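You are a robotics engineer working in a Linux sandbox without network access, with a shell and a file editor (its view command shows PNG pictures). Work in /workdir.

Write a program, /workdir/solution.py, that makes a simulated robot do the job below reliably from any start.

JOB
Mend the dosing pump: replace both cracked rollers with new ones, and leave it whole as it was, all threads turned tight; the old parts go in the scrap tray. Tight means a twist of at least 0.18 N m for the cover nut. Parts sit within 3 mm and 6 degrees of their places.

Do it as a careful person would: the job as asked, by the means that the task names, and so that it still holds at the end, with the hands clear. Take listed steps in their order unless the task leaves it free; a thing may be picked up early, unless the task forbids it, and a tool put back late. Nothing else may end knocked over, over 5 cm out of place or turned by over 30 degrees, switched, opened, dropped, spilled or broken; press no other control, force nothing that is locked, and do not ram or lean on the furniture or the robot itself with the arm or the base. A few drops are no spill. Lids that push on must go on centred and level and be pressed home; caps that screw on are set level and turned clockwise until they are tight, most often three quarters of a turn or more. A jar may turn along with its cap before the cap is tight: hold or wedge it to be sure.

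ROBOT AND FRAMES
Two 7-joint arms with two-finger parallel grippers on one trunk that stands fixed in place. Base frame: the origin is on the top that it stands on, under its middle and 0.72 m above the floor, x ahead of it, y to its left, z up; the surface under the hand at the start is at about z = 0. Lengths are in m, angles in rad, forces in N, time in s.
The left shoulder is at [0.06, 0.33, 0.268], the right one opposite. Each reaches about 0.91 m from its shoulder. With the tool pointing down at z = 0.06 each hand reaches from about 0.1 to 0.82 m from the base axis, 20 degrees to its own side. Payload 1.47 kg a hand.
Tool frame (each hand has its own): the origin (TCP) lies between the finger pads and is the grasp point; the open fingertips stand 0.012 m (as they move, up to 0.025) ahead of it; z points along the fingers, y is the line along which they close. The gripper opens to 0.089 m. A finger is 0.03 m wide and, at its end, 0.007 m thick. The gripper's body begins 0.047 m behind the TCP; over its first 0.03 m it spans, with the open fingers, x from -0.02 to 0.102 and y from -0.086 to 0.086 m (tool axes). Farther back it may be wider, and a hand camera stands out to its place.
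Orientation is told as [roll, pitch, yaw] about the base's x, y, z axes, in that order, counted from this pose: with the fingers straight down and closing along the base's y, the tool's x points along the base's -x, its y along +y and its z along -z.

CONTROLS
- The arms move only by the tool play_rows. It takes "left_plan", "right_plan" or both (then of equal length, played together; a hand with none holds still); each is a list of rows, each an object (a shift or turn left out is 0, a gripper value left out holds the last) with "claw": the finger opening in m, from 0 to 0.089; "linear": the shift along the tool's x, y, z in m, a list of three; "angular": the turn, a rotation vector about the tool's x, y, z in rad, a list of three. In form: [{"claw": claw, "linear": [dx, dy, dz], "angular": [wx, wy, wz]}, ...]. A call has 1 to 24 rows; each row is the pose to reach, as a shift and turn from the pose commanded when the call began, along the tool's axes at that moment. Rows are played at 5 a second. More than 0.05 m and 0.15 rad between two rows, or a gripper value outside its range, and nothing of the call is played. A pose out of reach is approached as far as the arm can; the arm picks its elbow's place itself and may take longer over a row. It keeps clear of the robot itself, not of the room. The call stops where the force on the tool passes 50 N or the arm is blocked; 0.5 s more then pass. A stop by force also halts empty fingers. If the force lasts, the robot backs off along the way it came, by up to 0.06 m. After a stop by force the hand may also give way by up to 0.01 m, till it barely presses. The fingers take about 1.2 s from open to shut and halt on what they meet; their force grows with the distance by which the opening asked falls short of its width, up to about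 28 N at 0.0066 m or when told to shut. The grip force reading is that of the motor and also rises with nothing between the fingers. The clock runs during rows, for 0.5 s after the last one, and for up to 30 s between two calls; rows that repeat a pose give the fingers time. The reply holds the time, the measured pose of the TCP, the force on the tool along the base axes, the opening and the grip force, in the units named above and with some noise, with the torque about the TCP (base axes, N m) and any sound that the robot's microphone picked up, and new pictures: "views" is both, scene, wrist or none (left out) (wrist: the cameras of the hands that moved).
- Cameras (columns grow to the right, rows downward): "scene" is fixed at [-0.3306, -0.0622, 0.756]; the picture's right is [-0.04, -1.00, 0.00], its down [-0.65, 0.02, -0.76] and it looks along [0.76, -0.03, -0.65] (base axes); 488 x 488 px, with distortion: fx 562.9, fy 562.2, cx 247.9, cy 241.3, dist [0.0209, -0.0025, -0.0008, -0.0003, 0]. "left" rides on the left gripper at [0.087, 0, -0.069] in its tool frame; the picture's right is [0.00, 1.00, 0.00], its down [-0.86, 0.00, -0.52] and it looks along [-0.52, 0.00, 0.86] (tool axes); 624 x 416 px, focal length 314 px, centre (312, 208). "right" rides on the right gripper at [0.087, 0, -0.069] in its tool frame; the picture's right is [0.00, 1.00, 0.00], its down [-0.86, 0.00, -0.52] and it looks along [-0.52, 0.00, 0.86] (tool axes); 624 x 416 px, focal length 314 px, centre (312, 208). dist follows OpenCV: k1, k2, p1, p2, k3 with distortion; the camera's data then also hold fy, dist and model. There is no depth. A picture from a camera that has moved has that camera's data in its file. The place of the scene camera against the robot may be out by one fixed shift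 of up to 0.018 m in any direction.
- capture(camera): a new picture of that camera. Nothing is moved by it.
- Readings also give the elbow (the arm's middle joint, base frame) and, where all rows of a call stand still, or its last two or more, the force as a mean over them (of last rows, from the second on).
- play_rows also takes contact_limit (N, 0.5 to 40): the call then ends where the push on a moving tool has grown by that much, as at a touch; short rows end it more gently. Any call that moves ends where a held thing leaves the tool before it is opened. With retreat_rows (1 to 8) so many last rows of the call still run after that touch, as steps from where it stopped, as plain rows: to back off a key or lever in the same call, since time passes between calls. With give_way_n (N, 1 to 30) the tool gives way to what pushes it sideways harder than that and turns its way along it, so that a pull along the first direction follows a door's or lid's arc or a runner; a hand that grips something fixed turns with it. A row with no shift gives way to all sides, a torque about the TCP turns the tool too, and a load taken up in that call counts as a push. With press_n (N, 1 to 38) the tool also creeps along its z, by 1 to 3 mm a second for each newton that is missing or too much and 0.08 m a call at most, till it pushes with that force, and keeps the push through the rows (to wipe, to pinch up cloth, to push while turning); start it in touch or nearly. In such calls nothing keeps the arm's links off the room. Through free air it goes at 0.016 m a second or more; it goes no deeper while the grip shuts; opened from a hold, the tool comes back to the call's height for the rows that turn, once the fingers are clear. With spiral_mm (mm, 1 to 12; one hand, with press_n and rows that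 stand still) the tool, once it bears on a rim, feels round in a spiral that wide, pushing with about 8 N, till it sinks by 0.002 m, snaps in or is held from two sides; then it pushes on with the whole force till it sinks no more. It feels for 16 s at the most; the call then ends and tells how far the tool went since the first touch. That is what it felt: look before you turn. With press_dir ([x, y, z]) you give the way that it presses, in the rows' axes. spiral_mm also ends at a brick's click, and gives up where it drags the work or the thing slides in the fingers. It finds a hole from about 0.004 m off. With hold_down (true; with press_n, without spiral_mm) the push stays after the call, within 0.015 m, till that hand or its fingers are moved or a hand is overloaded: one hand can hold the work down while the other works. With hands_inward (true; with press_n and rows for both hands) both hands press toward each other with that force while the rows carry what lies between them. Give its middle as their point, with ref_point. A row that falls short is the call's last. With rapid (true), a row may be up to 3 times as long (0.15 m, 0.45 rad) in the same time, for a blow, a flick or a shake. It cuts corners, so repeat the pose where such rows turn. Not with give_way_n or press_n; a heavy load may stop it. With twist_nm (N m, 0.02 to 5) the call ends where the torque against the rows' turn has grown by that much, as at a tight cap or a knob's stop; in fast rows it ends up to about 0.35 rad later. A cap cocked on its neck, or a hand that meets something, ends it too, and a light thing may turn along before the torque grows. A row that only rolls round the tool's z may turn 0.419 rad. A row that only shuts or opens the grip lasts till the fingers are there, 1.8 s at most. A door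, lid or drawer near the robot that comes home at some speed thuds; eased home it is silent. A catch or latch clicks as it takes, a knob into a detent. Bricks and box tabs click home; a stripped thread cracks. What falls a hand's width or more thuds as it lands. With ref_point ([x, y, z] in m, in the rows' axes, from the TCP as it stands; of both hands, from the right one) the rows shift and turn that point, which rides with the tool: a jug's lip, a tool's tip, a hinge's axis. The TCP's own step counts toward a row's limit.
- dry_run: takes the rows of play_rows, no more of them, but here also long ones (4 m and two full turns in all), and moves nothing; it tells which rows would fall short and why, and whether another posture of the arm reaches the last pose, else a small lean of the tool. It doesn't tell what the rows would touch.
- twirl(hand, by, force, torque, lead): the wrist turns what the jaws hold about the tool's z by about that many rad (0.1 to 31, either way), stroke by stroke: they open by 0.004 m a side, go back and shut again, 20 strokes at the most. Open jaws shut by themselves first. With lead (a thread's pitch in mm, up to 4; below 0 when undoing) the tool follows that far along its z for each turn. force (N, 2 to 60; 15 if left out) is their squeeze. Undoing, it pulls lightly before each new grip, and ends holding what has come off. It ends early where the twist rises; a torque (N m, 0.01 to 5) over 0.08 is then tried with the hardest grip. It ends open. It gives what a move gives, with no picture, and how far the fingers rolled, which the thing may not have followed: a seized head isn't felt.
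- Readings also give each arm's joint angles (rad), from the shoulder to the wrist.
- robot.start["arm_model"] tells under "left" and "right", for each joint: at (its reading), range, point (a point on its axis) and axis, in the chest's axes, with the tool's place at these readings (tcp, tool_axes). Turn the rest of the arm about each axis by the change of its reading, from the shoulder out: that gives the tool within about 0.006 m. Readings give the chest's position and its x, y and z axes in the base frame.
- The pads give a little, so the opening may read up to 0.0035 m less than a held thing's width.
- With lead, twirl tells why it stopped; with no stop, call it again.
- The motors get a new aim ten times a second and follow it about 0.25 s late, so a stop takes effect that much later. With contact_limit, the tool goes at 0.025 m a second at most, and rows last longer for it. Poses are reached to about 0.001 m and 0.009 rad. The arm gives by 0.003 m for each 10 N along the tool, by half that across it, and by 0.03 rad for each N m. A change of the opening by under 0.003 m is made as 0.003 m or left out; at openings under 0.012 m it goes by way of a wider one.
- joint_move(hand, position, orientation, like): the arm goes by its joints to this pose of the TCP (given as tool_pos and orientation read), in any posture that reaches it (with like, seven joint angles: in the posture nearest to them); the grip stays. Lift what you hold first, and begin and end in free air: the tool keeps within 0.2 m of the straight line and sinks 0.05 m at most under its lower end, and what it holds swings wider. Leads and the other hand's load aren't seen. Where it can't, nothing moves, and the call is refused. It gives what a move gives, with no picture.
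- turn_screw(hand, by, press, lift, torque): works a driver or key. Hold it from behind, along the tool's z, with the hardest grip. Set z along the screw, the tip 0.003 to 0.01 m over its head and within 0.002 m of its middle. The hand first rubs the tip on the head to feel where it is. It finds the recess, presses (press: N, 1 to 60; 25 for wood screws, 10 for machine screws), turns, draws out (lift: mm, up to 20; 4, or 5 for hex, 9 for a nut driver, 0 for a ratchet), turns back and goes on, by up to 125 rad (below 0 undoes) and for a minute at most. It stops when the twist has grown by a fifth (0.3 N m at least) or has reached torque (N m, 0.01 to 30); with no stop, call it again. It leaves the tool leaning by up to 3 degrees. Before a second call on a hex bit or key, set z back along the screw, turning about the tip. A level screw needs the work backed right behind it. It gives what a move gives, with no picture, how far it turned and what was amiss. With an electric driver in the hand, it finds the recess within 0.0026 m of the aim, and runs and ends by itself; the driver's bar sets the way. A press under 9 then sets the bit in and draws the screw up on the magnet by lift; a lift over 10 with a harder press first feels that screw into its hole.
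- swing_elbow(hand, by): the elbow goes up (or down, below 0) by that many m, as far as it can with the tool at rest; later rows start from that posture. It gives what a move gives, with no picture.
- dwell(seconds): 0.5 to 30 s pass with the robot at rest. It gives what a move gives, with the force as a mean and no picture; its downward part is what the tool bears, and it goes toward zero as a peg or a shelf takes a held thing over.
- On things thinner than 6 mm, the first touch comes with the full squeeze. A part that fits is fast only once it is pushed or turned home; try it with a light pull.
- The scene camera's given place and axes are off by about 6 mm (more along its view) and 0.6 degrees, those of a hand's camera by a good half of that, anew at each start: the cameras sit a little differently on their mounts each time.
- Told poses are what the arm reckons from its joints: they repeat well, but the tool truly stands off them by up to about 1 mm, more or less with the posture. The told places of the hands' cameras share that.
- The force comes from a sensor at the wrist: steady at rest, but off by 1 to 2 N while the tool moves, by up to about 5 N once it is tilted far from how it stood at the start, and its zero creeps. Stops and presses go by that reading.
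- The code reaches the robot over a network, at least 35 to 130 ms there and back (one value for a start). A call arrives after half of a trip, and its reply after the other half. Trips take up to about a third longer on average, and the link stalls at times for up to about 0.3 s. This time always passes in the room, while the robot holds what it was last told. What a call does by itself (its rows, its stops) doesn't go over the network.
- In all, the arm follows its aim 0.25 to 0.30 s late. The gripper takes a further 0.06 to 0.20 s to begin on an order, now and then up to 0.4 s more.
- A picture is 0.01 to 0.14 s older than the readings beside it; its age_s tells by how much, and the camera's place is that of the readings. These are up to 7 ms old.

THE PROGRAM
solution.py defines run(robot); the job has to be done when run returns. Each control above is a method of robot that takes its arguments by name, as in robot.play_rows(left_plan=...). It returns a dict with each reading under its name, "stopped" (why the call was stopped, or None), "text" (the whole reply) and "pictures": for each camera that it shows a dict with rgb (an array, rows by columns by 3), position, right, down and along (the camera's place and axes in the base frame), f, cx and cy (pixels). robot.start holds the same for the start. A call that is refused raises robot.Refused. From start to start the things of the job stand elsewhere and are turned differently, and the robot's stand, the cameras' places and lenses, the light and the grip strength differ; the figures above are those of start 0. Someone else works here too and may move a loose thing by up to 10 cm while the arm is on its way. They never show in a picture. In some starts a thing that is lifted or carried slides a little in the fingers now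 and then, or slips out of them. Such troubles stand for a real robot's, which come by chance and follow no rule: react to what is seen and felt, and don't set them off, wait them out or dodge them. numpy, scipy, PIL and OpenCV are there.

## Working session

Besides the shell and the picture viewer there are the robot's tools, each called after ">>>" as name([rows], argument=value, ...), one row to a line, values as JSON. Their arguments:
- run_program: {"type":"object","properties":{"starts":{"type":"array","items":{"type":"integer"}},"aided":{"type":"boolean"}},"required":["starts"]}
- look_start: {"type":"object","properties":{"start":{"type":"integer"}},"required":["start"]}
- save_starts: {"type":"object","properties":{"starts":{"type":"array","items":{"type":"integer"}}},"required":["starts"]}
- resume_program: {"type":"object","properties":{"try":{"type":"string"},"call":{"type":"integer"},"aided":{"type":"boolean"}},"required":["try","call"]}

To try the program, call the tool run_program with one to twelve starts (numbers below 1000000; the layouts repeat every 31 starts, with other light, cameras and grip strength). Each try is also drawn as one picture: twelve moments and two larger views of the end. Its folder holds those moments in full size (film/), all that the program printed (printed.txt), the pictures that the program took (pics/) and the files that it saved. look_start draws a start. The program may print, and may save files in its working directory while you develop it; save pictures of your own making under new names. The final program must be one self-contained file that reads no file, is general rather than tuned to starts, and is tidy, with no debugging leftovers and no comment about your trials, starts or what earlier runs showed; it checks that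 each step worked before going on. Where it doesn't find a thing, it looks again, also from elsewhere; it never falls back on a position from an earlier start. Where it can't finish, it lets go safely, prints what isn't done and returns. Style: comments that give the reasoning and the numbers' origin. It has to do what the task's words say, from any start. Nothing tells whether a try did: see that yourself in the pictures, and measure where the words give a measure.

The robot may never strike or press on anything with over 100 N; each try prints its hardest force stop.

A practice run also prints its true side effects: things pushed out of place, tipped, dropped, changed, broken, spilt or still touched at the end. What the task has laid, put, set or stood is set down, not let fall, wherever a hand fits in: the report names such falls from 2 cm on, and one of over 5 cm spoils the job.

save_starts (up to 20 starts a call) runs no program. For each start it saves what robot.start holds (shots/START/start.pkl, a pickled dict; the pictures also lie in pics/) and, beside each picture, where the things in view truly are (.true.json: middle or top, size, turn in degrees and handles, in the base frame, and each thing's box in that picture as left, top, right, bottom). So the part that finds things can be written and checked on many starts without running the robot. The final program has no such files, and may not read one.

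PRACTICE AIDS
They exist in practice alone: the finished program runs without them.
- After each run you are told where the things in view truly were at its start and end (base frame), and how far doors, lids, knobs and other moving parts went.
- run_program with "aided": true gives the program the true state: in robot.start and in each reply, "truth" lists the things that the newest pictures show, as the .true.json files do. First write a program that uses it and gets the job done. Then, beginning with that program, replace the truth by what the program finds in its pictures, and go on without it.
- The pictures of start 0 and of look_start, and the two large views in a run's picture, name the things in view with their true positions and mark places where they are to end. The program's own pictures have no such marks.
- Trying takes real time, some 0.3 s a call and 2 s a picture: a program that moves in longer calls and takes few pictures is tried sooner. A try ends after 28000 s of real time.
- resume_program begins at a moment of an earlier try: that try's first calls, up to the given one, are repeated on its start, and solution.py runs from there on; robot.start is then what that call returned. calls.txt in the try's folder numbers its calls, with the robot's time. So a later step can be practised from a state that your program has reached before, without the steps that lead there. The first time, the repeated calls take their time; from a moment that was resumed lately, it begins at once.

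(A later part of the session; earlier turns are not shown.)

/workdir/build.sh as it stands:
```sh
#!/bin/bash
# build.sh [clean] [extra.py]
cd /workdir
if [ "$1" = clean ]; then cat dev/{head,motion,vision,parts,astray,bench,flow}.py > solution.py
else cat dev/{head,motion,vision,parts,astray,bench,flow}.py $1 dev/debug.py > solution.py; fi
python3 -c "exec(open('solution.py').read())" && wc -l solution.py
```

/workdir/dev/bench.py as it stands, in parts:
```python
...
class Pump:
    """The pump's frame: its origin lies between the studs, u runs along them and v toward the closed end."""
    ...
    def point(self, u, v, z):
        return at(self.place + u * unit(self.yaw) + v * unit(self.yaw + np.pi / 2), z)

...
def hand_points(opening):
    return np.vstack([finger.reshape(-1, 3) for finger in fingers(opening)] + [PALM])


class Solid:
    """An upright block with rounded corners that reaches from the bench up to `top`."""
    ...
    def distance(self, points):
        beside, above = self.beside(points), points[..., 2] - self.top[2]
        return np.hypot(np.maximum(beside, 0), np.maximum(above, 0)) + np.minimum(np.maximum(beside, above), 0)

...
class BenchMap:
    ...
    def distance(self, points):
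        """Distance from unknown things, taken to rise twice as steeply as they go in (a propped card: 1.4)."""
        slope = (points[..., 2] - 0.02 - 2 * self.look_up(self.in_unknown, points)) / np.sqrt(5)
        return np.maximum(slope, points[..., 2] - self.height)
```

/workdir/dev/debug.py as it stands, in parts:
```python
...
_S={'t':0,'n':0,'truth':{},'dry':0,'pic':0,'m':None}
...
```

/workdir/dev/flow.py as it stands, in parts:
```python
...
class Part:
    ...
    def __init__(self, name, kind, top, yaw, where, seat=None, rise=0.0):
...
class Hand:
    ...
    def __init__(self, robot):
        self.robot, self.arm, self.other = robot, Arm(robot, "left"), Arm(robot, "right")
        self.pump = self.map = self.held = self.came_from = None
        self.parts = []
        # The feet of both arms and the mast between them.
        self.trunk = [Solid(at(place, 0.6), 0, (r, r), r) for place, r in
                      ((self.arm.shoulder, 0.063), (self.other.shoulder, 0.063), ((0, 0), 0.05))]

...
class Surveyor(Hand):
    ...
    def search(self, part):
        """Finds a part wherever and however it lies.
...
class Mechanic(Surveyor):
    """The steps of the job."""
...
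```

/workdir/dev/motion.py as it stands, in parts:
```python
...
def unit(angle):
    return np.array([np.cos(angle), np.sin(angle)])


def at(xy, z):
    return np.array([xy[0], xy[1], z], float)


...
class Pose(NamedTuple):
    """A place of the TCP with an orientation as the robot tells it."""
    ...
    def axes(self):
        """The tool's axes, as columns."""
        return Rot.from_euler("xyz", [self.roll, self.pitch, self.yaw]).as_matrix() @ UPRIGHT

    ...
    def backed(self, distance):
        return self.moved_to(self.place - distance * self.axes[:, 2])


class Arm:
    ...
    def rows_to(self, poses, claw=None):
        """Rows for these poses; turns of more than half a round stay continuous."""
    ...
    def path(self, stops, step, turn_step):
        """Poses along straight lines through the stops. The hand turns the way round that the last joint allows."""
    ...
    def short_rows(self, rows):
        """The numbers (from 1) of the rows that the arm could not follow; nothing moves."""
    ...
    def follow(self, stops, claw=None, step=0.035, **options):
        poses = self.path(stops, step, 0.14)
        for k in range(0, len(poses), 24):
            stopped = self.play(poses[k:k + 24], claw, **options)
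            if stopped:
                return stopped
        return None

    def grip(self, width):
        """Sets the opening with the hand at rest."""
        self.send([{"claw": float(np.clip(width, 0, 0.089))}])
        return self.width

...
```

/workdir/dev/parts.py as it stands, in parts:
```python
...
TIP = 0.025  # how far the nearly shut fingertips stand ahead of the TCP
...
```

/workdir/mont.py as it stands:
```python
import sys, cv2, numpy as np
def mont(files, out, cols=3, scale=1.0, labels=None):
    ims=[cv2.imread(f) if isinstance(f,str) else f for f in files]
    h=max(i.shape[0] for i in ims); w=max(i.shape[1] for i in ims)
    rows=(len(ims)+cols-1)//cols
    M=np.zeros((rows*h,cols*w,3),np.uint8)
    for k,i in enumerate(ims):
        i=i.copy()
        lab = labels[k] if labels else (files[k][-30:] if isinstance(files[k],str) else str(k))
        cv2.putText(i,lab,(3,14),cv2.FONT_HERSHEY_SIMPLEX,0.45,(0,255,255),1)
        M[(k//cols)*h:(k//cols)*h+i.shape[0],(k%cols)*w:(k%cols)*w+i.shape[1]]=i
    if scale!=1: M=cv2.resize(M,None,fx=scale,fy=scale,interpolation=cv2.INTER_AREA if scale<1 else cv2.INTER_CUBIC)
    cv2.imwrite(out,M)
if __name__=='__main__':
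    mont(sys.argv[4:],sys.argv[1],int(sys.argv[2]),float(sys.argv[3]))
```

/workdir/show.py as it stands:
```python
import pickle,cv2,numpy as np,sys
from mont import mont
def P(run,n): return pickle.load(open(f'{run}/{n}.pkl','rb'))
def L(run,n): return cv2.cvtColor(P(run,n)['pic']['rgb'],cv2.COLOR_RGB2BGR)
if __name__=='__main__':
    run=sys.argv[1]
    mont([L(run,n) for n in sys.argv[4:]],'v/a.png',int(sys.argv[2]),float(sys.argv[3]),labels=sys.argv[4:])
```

>>> resume_program(try="028_start238", call=207, aided=true)

```text
start 238: the program ran to its end; ended at 434 s after 256 calls; force stops 0; side effects: none; picture: runs/029_start238/film.png
truly, at the start (base frame, m): pump tube middle [0.16, -0.15, 0.063], turned -90.0 degrees; roller middle [0.076, -0.254, 0.015], turned -103.0 degrees; roller middle [0.19, 0.07, 0.015], turned -36.0 degrees; rotor bar middle [0.172, -0.15, 0.082], turned -90.0 degrees; pump cover middle [0.162, -0.15, 0.088], turned -90.0 degrees; rotor cap middle [0.172, -0.15, 0.094], turned -90.0 degrees; cover nut middle [0.162, -0.088, 0.118], turned -90.0 degrees; cover nut middle [0.162, -0.212, 0.118], turned -90.0 degrees; scrap top [0.142, 0.184, 0.007], turned 72.0 degrees; leaflet middle [0.495, -0.02, 0.133], turned -100.0 degrees; scrap screen middle [0.248, -0.442, 0.017], turned 1.0 degrees; scrap screen middle [0.25, -0.603, 0.017], turned -1.0 degrees; scrap tray middle [0.142, 0.184, 0.018], turned 72.0 degrees
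truly, at the end (base frame, m): pump tube middle [0.16, -0.15, 0.063], turned -90.0 degrees; roller middle [0.076, -0.254, 0.015], turned -103.0 degrees; roller middle [0.172, -0.13, 0.065], turned -55.0 degrees; rotor bar middle [0.285, -0.011, 0.008], turned -75.0 degrees; pump cover middle [0.325, 0.435, 0.037], turned 0.0 degrees; rotor cap middle [0.22, -0.021, 0.01], turned -80.0 degrees; cover nut middle [0.158, 0.009, 0.012], turned -25.0 degrees; cover nut middle [0.285, -0.255, 0.012], turned -29.0 degrees; cracked roller middle [0.16, 0.179, 0.019], turned -120.0 degrees; cracked roller middle [0.15, 0.15, 0.019], turned -120.0 degrees; scrap top [0.142, 0.184, 0.007], turned 72.0 degrees; scrap tray middle [0.142, 0.184, 0.018], turned 72.0 degrees; leaflet middle [0.495, -0.02, 0.133], turned -100.0 degrees; scrap screen middle [0.248, -0.442, 0.017], turned 1.0 degrees; scrap screen middle [0.25, -0.603, 0.017], turned -1.0 degrees
4881 265
calls 0 dry 0 robot 0 s wall 127 s
```

```bash
cd /workdir && python3 - <<'EOF'
import pickle,re,numpy as np,collections
D=pickle.load(open('runs/029_start238/dry.pkl','rb')); print(len(D))
G=collections.defaultdict(list)
for p,y,pi,r,sh,de,k,t,n,txt in D:
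    why=re.search(r'\(row \d+: ([^;]*); short by ([\d.]+) m and ([\d.]+)',txt)
    s='OK' if 'fall short' not in txt else ('%s %s %s %s'%(why.group(1)[-10:],why.group(2),why.group(3),'alt' if 'another posture' in txt else '') if why else txt)
    G[(round(np.degrees(y)),round(pi,2),r)].append('%+.0f/%.0f k%.0f t%.0f %s'%(sh*1000,de*1000,k*1000,t*1000,s))
for k in sorted(G):
    if any('OK' in x or 'alt' in x for x in G[k]): print(k,G[k])
print(len(G),[k for k in sorted(G)][:60])
EOF
```

```text
256
115 [(0, np.float64(-0.65), -0.4), (20, np.float64(0.25), -0.4), (20, np.float64(0.4), -0.4), (30, np.float64(0.1), -0.4), (30, np.float64(0.25), -0.4), (30, np.float64(0.25), -0.2), (30, np.float64(0.4), -0.4), (30, np.float64(0.4), -0.2), (40, np.float64(-0.05), -0.4), (40, np.float64(0.1), -0.4), (40, np.float64(0.1), -0.2), (40, np.float64(0.25), -0.4), (40, np.float64(0.25), -0.2), (40, np.float64(0.4), -0.4), (40, np.float64(0.4), -0.2), (40, np.float64(0.55), -0.2), (50, np.float64(-0.05), -0.4), (50, np.float64(0.1), -0.4), (50, np.float64(0.25), -0.4), (50, np.float64(0.4), -0.4), (50, np.float64(0.55), -0.4), (60, np.float64(0.55), -0.4), (100, np.float64(0.85), -0.4), (110, np.float64(0.85), -0.4), (110, np.float64(1.0), -0.4), (120, np.float64(0.85), -0.2), (120, np.float64(1.0), -0.4), (120, np.float64(1.0), -0.2), (120, np.float64(1.15), -0.4), (130, np.float64(0.85), -0.2), (130, np.float64(1.0), -0.4), (130, np.float64(1.0), -0.2), (130, np.float64(1.15), -0.4), (130, np.float64(1.15), -0.2), (140, np.float64(0.4), 0), (140, np.float64(0.55), 0), (140, np.float64(0.7), 0), (140, np.float64(0.85), 0), (140, np.float64(1.0), -0.2), (140, np.float64(1.0), 0), (140, np.float64(1.15), -0.4), (140, np.float64(1.15), -0.2), (140, np.float64(1.15), 0), (150, np.float64(0.55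), 0), (150, np.float64(0.7), 0), (150, np.float64(0.85), 0), (150, np.float64(1.0), -0.2), (150, np.float64(1.0), 0), (150, np.float64(1.15), -0.2), (150, np.float64(1.15), 0), (160, np.float64(0.55), 0.2), (160, np.float64(0.7), 0), (160, np.float64(0.7), 0.2), (160, np.float64(0.85), 0), (160, np.float64(0.85), 0.2), (160, np.float64(1.0), 0), (160, np.float64(1.0), 0.2), (160, np.float64(1.15), 0), (160, np.float64(1.15), 0.2), (170, np.float64(0.4), 0.4)]
```

```bash
cd /workdir && python3 - <<'EOF'
import pickle,re,numpy as np,collections
from t_lib import Pose
D=pickle.load(open('runs/029_start238/dry.pkl','rb'))
R=[]
for p,y,pi,r,sh,de,k,t,n,txt in D:
    why=re.search(r'\(row (\d+): ([^;]*); short by ([\d.]+) m and ([\d.]+)',txt)
    P=Pose(np.array(p),y,pi,r); f=P.backed(0.12).place
    R.append((int(why.group(1))-n,'y%d p%.2f r%.1f sh%+.0f d%.0f k%.0f t%.0f flange %s d%.0f | row %s/%d %s %s %s %s'%(np.degrees(y),pi,r,sh*1000,de*1000,k*1000,t*1000,np.round(f*1000),np.linalg.norm(f[:2]-[.06,-.33])*1000,why.group(1),n,why.group(2)[-12:],why.group(3),why.group(4),txt.split('from here')[-1][:90].replace('\n',' ')),float(why.group(3))))
R.sort(key=lambda r:(-r[0],r[2]))
for r in R[:40]: print(r[1])
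print(collections.Counter(r[0] for r in R))
EOF
```

```text
y260 p-0.35 r0.2 sh+0 d7 k2 t-4 flange [  56. -201.  153.] d129 | row 8/8 robot's body 0.02 0.0 )
y230 p-0.35 r0.2 sh-8 d7 k2 t2 flange [  90. -192.  151.] d141 | row 7/7 robot's body 0.02 0.0 )
y50 p0.40 r-0.4 sh+0 d7 k2 t-6 flange [  66. -178.  143.] d152 | row 5/5 robot's body 0.024 0.0 )
y59 p0.55 r-0.4 sh-8 d7 k1 t-11 flange [  59. -171.  138.] d159 | row 5/5 robot's body 0.024 0.0 )
y59 p0.55 r-0.4 sh-8 d12 k1 t-11 flange [  59. -171.  133.] d159 | row 5/5 robot's body 0.024 0.0 )
y260 p-0.50 r0.2 sh+8 d7 k2 t-6 flange [  58. -189.  149.] d141 | row 9/9 robot's body 0.025 0.0 )
y50 p0.55 r-0.4 sh-8 d7 k4 t-7 flange [  73. -169.  138.] d161 | row 5/5 robot's body 0.026 0.0 )
y40 p0.40 r-0.4 sh+0 d7 k2 t-5 flange [  80. -177.  143.] d154 | row 5/5 robot's body 0.026 0.0 )
y50 p0.25 r-0.4 sh+8 d7 k2 t-6 flange [  59. -186.  147.] d144 | row 5/5 robot's body 0.026 0.0 )
y140 p0.70 r0.0 sh+8 d7 k1 t-6 flange [  -0. -190.  126.] d152 | row 5/5 robot's body 0.028 0.0 )
y170 p0.40 r0.4 sh+8 d7 k3 t-12 flange [  27. -188.  140.] d146 | row 6/6 robot's body 0.029 0.0 )
y239 p-0.20 r0.2 sh-8 d12 k1 t-11 flange [  69. -208.  153.] d122 | row 8/8 robot's body 0.03 0.0 )
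y239 p-0.20 r0.2 sh-8 d7 k4 t-11 flange [  69. -208.  158.] d122 | row 8/8 robot's body 0.03 0.0 )
y239 p-0.05 r0.4 sh-8 d12 k4 t-7 flange [  34. -213.  148.] d120 | row 8/8 robot's body 0.03 0.0 )
y320 p-0.65 r0.0 sh-8 d7 k1 t-6 flange [   4. -194.  131.] d148 | row 7/7 robot's body 0.03 0.0 )
y40 p0.10 r-0.4 sh+8 d7 k2 t-1 flange [  56. -197.  152.] d133 | row 5/5 robot's body 0.03 0.0 )
y239 p-0.05 r0.4 sh-8 d7 k5 t-7 flange [  34. -213.  153.] d120 | row 8/8 robot's body 0.03 0.0 )
y29 p0.10 r-0.4 sh+8 d7 k1 t-3 flange [  66. -194.  152.] d136 | row 5/5 robot's body 0.031 0.0 )
y230 p-0.20 r0.2 sh-8 d12 k3 t-7 flange [  77. -208.  153.] d123 | row 7/7 robot's body 0.032 0.0 )
y230 p-0.20 r0.2 sh-8 d7 k5 t-7 flange [  77. -208.  158.] d123 | row 7/7 robot's body 0.032 0.0 )
y50 p0.25 r-0.4 sh+0 d7 k7 t-6 flange [  54. -192.  149.] d138 | row 5/5 robot's body 0.032 0.0 )
y29 p0.25 r-0.4 sh+0 d7 k2 t-8 flange [  76. -189.  149.] d142 | row 5/5 robot's body 0.034 0.0 )
y40 p0.25 r-0.4 sh+0 d7 k5 t-7 flange [  65. -190.  149.] d141 | row 5/5 robot's body 0.034 0.0 )
y20 p0.40 r-0.4 sh-8 d7 k1 t-11 flange [  99. -186.  146.] d149 | row 5/5 robot's body 0.034 0.0 )
y230 p-0.05 r0.4 sh-8 d12 k6 t1 flange [  42. -206.  148.] d125 | row 7/7 robot's body 0.034 0.0 )
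y210 p-0.05 r0.4 sh-8 d7 k1 t-7 flange [  60. -198.  153.] d132 | row 7/7 robot's body 0.035 0.0 )
y29 p0.40 r-0.4 sh-8 d7 k4 t-12 flange [  86. -183.  146.] d150 | row 5/5 robot's body 0.035 0.0 )
y50 p0.40 r-0.4 sh-8 d12 k5 t-10 flange [  61. -184.  141.] d146 | row 5/5 robot's body 0.035 0.0 )
y29 p0.40 r-0.4 sh-8 d12 k2 t-12 flange [  86. -183.  141.] d150 | row 5/5 robot's body 0.035 0.0 )
y40 p0.40 r-0.4 sh-8 d12 k7 t-11 flange [  74. -182.  141.] d149 | row 5/5 robot's body 0.035 0.0 )
y50 p0.40 r-0.4 sh-8 d7 k8 t-10 flange [  61. -184.  146.] d146 | row 5/5 robot's body 0.035 0.0 )
y40 p0.40 r-0.4 sh-8 d7 k10 t-11 flange [  74. -182.  146.] d149 | row 5/5 robot's body 0.035 0.0 )
y230 p-0.05 r0.4 sh-8 d7 k7 t1 flange [  42. -206.  153.] d125 | row 7/7 robot's body 0.036 0.0 )
y210 p-0.20 r0.4 sh+0 d7 k2 t-8 flange [  71. -192.  151.] d139 | row 7/7 robot's body 0.036 0.0 )
y140 p0.70 r0.0 sh+0 d7 k1 t-9 flange [   4. -194.  131.] d147 | row 5/5 robot's body 0.037 0.0 )
y20 p0.25 r-0.4 sh-8 d12 k2 t-12 flange [  80. -192.  146.] d139 | row 5/5 robot's body 0.037 0.0 )
y20 p0.25 r-0.4 sh-8 d7 k5 t-12 flange [  80. -192.  151.] d139 | row 5/5 robot's body 0.037 0.0 )
y239 p-0.20 r0.4 sh+0 d7 k7 t-3 flange [  40. -203.  151.] d129 | row 8/8 robot's body 0.038 0.0 )
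y220 p-0.20 r0.4 sh+0 d7 k2 t-7 flange [  60. -194.  151.] d136 | row 7/7 robot's body 0.038 0.0 )
y40 p0.55 r-0.2 sh-8 d12 k1 t-11 flange [ 109. -189.  140.] d150 | row 5/5 robot's body 0.039 0.0 )
Counter({-3: 86, -1: 57, 0: 53, -2: 32, -5: 18, -6: 7, -4: 3})
```

```bash
cd /workdir && python3 - <<'EOF'
import pickle,re,numpy as np,collections
from t_lib import *
D=pickle.load(open('runs/029_start238/dry.pkl','rb'))
H=hand_points(0.031); out=[]
for p,y,pi,r,sh,de,k,t,n,txt in D:
    why=re.search(r'\(row (\d+): ([^;]*); short by ([\d.]+) m and ([\d.]+)',txt)
    if int(why.group(1))!=n or 'body' not in why.group(2) or float(why.group(4))>0: continue
    P=Pose(np.array(p),y,pi,r).backed(float(why.group(3))); W=P.place+H@P.axes.T
    d=np.linalg.norm(W[:,:2]-[.06,-.33],axis=1); i=d.argmin()
    tip=P.backed(-0.025).place
    out.append((np.hypot(pi,r),'y%d p%.2f r%.1f short %s tcp r%.0f z%.0f tip r%.0f z%.0f | nearest r%.0f z%.0f tool %s'%(np.degrees(y),pi,r,why.group(3),np.linalg.norm(P.place[:2]-[.06,-.33])*1000,P.place[2]*1000,np.linalg.norm(tip[:2]-[.06,-.33])*1000,tip[2]*1000,d[i]*1000,W[i,2]*1000,np.round(H[i]*1000))))
for o in sorted(out)[::2]: print(o[1])
print(D[0][-1])
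EOF
```

```text
y220 p-0.20 r0.2 short 0.041 tcp r102 z82 tip r95 z58 | nearest r71 z175 tool [-59.  19. -81.]
y230 p-0.20 r0.2 short 0.032 tcp r100 z73 tip r93 z49 | nearest r65 z166 tool [-59.  19. -81.]
y239 p-0.20 r0.2 short 0.03 tcp r99 z71 tip r93 z47 | nearest r61 z164 tool [-59.  19. -81.]
y260 p-0.35 r0.2 short 0.02 tcp r93 z61 tip r84 z38 | nearest r66 z160 tool [-59.  19. -81.]
y260 p-0.35 r0.2 short 0.04 tcp r93 z83 tip r84 z60 | nearest r66 z181 tool [-59.  19. -81.]
y220 p-0.05 r0.4 short 0.04 tcp r103 z79 tip r95 z56 | nearest r68 z144 tool [-13.  68. -41.]
y230 p-0.05 r0.4 short 0.036 tcp r100 z76 tip r93 z53 | nearest r70 z63 tool [-15.  24.  25.]
y239 p-0.05 r0.4 short 0.03 tcp r96 z70 tip r91 z47 | nearest r67 z155 tool [-59.  19. -81.]
y29 p0.10 r-0.4 short 0.041 tcp r102 z75 tip r92 z53 | nearest r64 z141 tool [ 13. -68. -41.]
y40 p0.10 r-0.4 short 0.03 tcp r102 z70 tip r93 z47 | nearest r69 z57 tool [ 15. -24.  25.]
y210 p-0.20 r0.4 short 0.036 tcp r103 z75 tip r93 z52 | nearest r68 z64 tool [-15.  24.  25.]
y239 p-0.20 r0.4 short 0.038 tcp r98 z77 tip r90 z54 | nearest r70 z66 tool [-15.  24.  25.]
y20 p0.25 r-0.4 short 0.037 tcp r102 z72 tip r91 z50 | nearest r66 z63 tool [ 15. -24.  25.]
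y29 p0.25 r-0.4 short 0.034 tcp r104 z73 tip r93 z50 | nearest r68 z63 tool [ 15. -24.  25.]
y29 p0.25 r-0.4 short 0.041 tcp r102 z81 tip r91 z59 | nearest r66 z71 tool [ 15. -24.  25.]
y50 p0.25 r-0.4 short 0.026 tcp r104 z64 tip r95 z41 | nearest r67 z152 tool [101. -16. -64.]
y260 p-0.50 r0.2 short 0.025 tcp r94 z67 tip r82 z45 | nearest r70 z50 tool [-15. -16.  25.]
y20 p0.40 r-0.4 short 0.034 tcp r104 z73 tip r92 z52 | nearest r68 z66 tool [ 15. -24.  25.]
y29 p0.40 r-0.4 short 0.035 tcp r105 z74 tip r91 z53 | nearest r68 z67 tool [ 15. -24.  25.]
y40 p0.40 r-0.4 short 0.035 tcp r104 z69 tip r90 z48 | nearest r69 z62 tool [ 15. -24.  25.]
y50 p0.40 r-0.4 short 0.024 tcp r103 z62 tip r90 z40 | nearest r68 z161 tool [101. -16. -64.]
y50 p0.40 r-0.4 short 0.035 tcp r102 z74 tip r89 z53 | nearest r70 z67 tool [ 15. -24.  25.]
y40 p0.55 r-0.2 short 0.039 tcp r106 z78 tip r93 z57 | nearest r68 z187 tool [101. -16. -64.]
y320 p-0.65 r0.0 short 0.04 tcp r102 z72 tip r92 z52 | nearest r66 z61 tool [-15. -24.  25.]
y59 p0.55 r-0.4 short 0.024 tcp r100 z58 tip r85 z38 | nearest r66 z166 tool [101. -16. -64.]
y140 p0.70 r0.0 short 0.028 tcp r103 z55 tip r92 z36 | nearest r67 z169 tool [101.  16. -64.]
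y160 p0.70 r0.2 short 0.042 tcp r105 z70 tip r93 z51 | nearest r69 z65 tool [15. 24. 25.]
left hand would fall short: row 3, 4, 5, 6 (row 3: the arm would meet the robot's body; short by 0.018 m and 0.14 rad; no clear posture reaches the last pose from here)
```

```bash
cd /workdir && cat > dev/e8.py <<'EOF'
import pickle
def run(robot):
    m=Mechanic.__new__(Mechanic); _S['m']=m
    robot.start.setdefault('arm_model',{s:{'point':[[0.06,0.33*k,0]]} for s,k in (('left',1),('right',-1))})
    Mechanic.__init__(m,robot); arm=m.arm
    arm.follow([Pose(np.array([0.1,-0.15,0.2]),np.pi/2)])
    for w in (0.026,0.0):
      arm.grip(w)
      for az in (78,):
        o=unit(np.radians(az))
        for yaw,pitch in ((np.radians(az),0.7),(np.radians(az),1.0),(np.radians(az),1.3),(np.radians(az+180),-0.6)):
            s=''
            for z in (0.01,0.015,0.02,0.025,0.03,0.035,0.045):
                rs=np.arange(0.112,0.07,-0.002)[:21]
                P=[Pose(at(m.other.shoulder+r*o,z),yaw,pitch).backed(TIP) for r in rs]
                poses=arm.path([P[0].backed(0.03)],0.2,1.5)[-3:]; n=len(poses)
                short=arm.short_rows(arm.rows_to(poses+P))
                k=min(short)-1-n if short else len(rs)
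                if k<=0: s+=' | z%.0f none'%(z*1000); continue
                p=P[k-1]; W=p.place+hand_points(w)@p.axes.T; d=np.linalg.norm(W[:,:2]-m.other.shoulder,axis=1); i=d.argmin()
                s+=' | z%.0f r%.0f (%.0f,%.0f)'%(z*1000,rs[k-1]*1000,d[i]*1000,W[i,2]*1000)
            print('w',w,'p',pitch,s)
GUARD_N,GUARD_S=200,500
EOF
./build.sh dev/e8.py
```

```text
1980 solution.py
```

>>> resume_program(try="028_start238", call=207, aided=true)

```text
start 238: the program ran to its end; ended at 388 s after 59 calls; force stops 0; side effects: none; picture: runs/030_start238/film.png
truly, at the start (base frame, m): pump tube middle [0.16, -0.15, 0.063], turned -90.0 degrees; roller middle [0.076, -0.254, 0.015], turned -103.0 degrees; roller middle [0.19, 0.07, 0.015], turned -36.0 degrees; rotor bar middle [0.172, -0.15, 0.082], turned -90.0 degrees; pump cover middle [0.162, -0.15, 0.088], turned -90.0 degrees; rotor cap middle [0.172, -0.15, 0.094], turned -90.0 degrees; cover nut middle [0.162, -0.088, 0.118], turned -90.0 degrees; cover nut middle [0.162, -0.212, 0.118], turned -90.0 degrees; scrap top [0.142, 0.184, 0.007], turned 72.0 degrees; leaflet middle [0.495, -0.02, 0.133], turned -100.0 degrees; scrap screen middle [0.248, -0.442, 0.017], turned 1.0 degrees; scrap screen middle [0.25, -0.603, 0.017], turned -1.0 degrees; scrap tray middle [0.142, 0.184, 0.018], turned 72.0 degrees
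truly, at the end (base frame, m): pump tube middle [0.16, -0.15, 0.063], turned -90.0 degrees; roller middle [0.076, -0.254, 0.015], turned -103.0 degrees; roller middle [0.172, -0.13, 0.065], turned -55.0 degrees; rotor bar middle [0.285, -0.011, 0.008], turned -75.0 degrees; pump cover middle [0.325, 0.435, 0.037], turned 0.0 degrees; rotor cap middle [0.22, -0.021, 0.01], turned -80.0 degrees; cover nut middle [0.158, 0.009, 0.012], turned -25.0 degrees; cover nut middle [0.285, -0.255, 0.012], turned -29.0 degrees; cracked roller middle [0.16, 0.179, 0.019], turned -120.0 degrees; cracked roller middle [0.15, 0.15, 0.019], turned -120.0 degrees; scrap top [0.142, 0.184, 0.007], turned 72.0 degrees; scrap screen middle [0.248, -0.442, 0.017], turned 1.0 degrees; scrap tray middle [0.142, 0.184, 0.018], turned 72.0 degrees; scrap screen middle [0.25, -0.603, 0.017], turned -1.0 degrees; leaflet middle [0.495, -0.02, 0.133], turned -100.0 degrees
w 0.026 p 0.7  | z10 r76 (56,143) | z15 r76 (56,148) | z20 r78 (58,153) | z25 r80 (60,158) | z30 r80 (60,163) | z35 r80 (60,168) | z45 r80 (60,178)
w 0.026 p 1.0  | z10 r72 (65,23) | z15 r72 (65,28) | z20 r76 (69,33) | z25 r78 (71,38) | z30 r78 (71,43) | z35 r78 (71,48) | z45 r78 (71,58)
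w 0.026 p 1.3  | z10 r72 (69,24) | z15 r72 (69,29) | z20 r74 (71,34) | z25 r74 (71,39) | z30 r74 (71,44) | z35 r74 (71,49) | z45 r74 (71,59)
w 0.026 p -0.6  | z10 r72 (61,18) | z15 r74 (63,23) | z20 r78 (67,28) | z25 r80 (69,33) | z30 r82 (71,38) | z35 r82 (71,43) | z45 r82 (71,53)
w 0.0 p 0.7  | z10 r76 (56,143) | z15 r76 (56,148) | z20 r76 (56,153) | z25 r78 (58,158) | z30 r78 (58,163) | z35 r80 (60,168) | z45 r80 (60,178)
w 0.0 p 1.0  | z10 r72 (64,23) | z15 r72 (64,28) | z20 r74 (66,33) | z25 r76 (68,38) | z30 r76 (68,43) | z35 r76 (68,48) | z45 r76 (68,58)
w 0.0 p 1.3  | z10 r72 (68,24) | z15 r72 (68,29) | z20 r72 (68,34) | z25 r72 (68,39) | z30 r72 (68,44) | z35 r72 (68,49) | z45 r72 (68,59)
w 0.0 p -0.6  | z10 r72 (60,18) | z15 r72 (60,23) | z20 r76 (64,28) | z25 r80 (68,33) | z30 r80 (68,38) | z35 r80 (68,43) | z45 r80 (68,53)
calls 59 dry 56 robot 385 s wall 25 s
```

```bash
cd /workdir && cat > t25.py <<'EOF'
from t_lib import *
pump=Pump((0.162,-0.15),-np.pi/2); S=np.array([.06,-.33]); top=np.array([0.076,-0.254,0.027])
solids=[Solid(pump.point(side, v, t), pump.yaw, half, 0.004 if t==0.051 else 0) for u, v, *half, t in Pump.PIECES for side in {u, -u}]+[Solid(at(S,0.012),0,(.063,.063),.063)]
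w=float(sys.argv[1]); H=hand_points(w); F=H[:,2]>-0.04
R=[]
for yaw in np.radians(range(0,360,5)):
  for pitch in np.arange(-0.9,1.4,0.1):
    for roll in (0,-0.15,0.15,-0.3,0.3):
      ax=Pose(None,yaw,pitch,roll).axes
      if (-ax[:2,2])@((top[:2]-S)/0.0777)<0.2: continue
      W0=H@ax.T
      for shift in (0,-0.005,0.005,-0.01,0.01):
        for depth in (0.005,0.009,0.013,0.017):
          tip=top-[0,0,depth]-shift*ax[:,0]; W=W0+tip-TIP*ax[:,2]
          if W[:,2].min()<0.004: continue
          d=np.hypot(np.linalg.norm(W[:,:2]-S,axis=1),np.maximum(0.052-W[:,2],0))-np.where(F,0.070,0.06)
          if d.min()<-0.004: continue
          low=W[W[:,2]<0.13]; k=min(s.distance(low).min() for s in solids)
          R.append((min(k,d.min()),'y%d p%.1f r%.2f sh%.0f d%.0f known %.1f capsule %.1f'%(np.degrees(yaw),pitch,roll,shift*1000,depth*1000,k*1000,d.min()*1000)))
R.sort(reverse=True); print(len(R))
for r in R[:22]: print(r[1])
print([r[1] for r in R if 'r0.00' in r[1]][:6])
EOF
python3 t25.py 0.025
```

```text
2919
y235 p-0.2 r0.30 sh-10 d5 known 1.7 capsule 1.9
y230 p-0.2 r0.30 sh-10 d5 known 3.4 capsule 0.4
y230 p-0.2 r0.30 sh-10 d9 known 0.3 capsule 1.2
y230 p-0.3 r0.15 sh-10 d9 known 0.2 capsule 2.2
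y230 p-0.3 r0.15 sh-10 d5 known 0.2 capsule 1.2
y239 p-0.2 r0.30 sh-10 d5 known 0.4 capsule 0.0
y285 p-0.5 r0.30 sh-10 d5 known 0.0 capsule 1.6
y250 p-0.3 r0.30 sh-5 d5 known 0.0 capsule 1.8
y239 p-0.2 r0.30 sh-10 d9 known -0.0 capsule 0.0
y225 p-0.3 r0.30 sh-10 d5 known 2.0 capsule -0.1
y255 p-0.3 r0.30 sh-5 d5 known -0.2 capsule 0.1
y225 p-0.2 r0.30 sh-10 d9 known 1.3 capsule -0.3
y260 p-0.4 r0.30 sh0 d9 known -0.3 capsule 0.5
y255 p-0.4 r0.30 sh0 d9 known -0.3 capsule 0.1
y245 p-0.3 r-0.15 sh-10 d5 known 1.5 capsule -0.3
y290 p-0.5 r0.30 sh-10 d5 known 2.2 capsule -0.3
y235 p-0.2 r0.30 sh-10 d9 known -0.4 capsule 2.4
y250 p-0.3 r0.30 sh-5 d9 known -0.4 capsule 1.8
y255 p-0.3 r0.30 sh-5 d9 known -0.7 capsule 0.1
y245 p-0.3 r-0.15 sh-10 d9 known -0.7 capsule -0.3
y245 p-0.3 r0.00 sh-10 d5 known -0.8 capsule 0.2
y245 p-0.3 r0.30 sh-5 d5 known -0.8 capsule 1.1
['y245 p-0.3 r0.00 sh-10 d5 known -0.8 capsule 0.2', 'y250 p-0.3 r0.00 sh-10 d5 known -1.2 capsule 1.6', 'y235 p-0.4 r0.00 sh-5 d9 known -1.3 capsule -0.3', 'y235 p-0.4 r0.00 sh-5 d13 known -1.4 capsule 1.1', 'y265 p-0.4 r0.00 sh0 d9 known -1.4 capsule -0.7', 'y239 p-0.3 r0.00 sh-10 d9 known -0.9 capsule -1.4']
```

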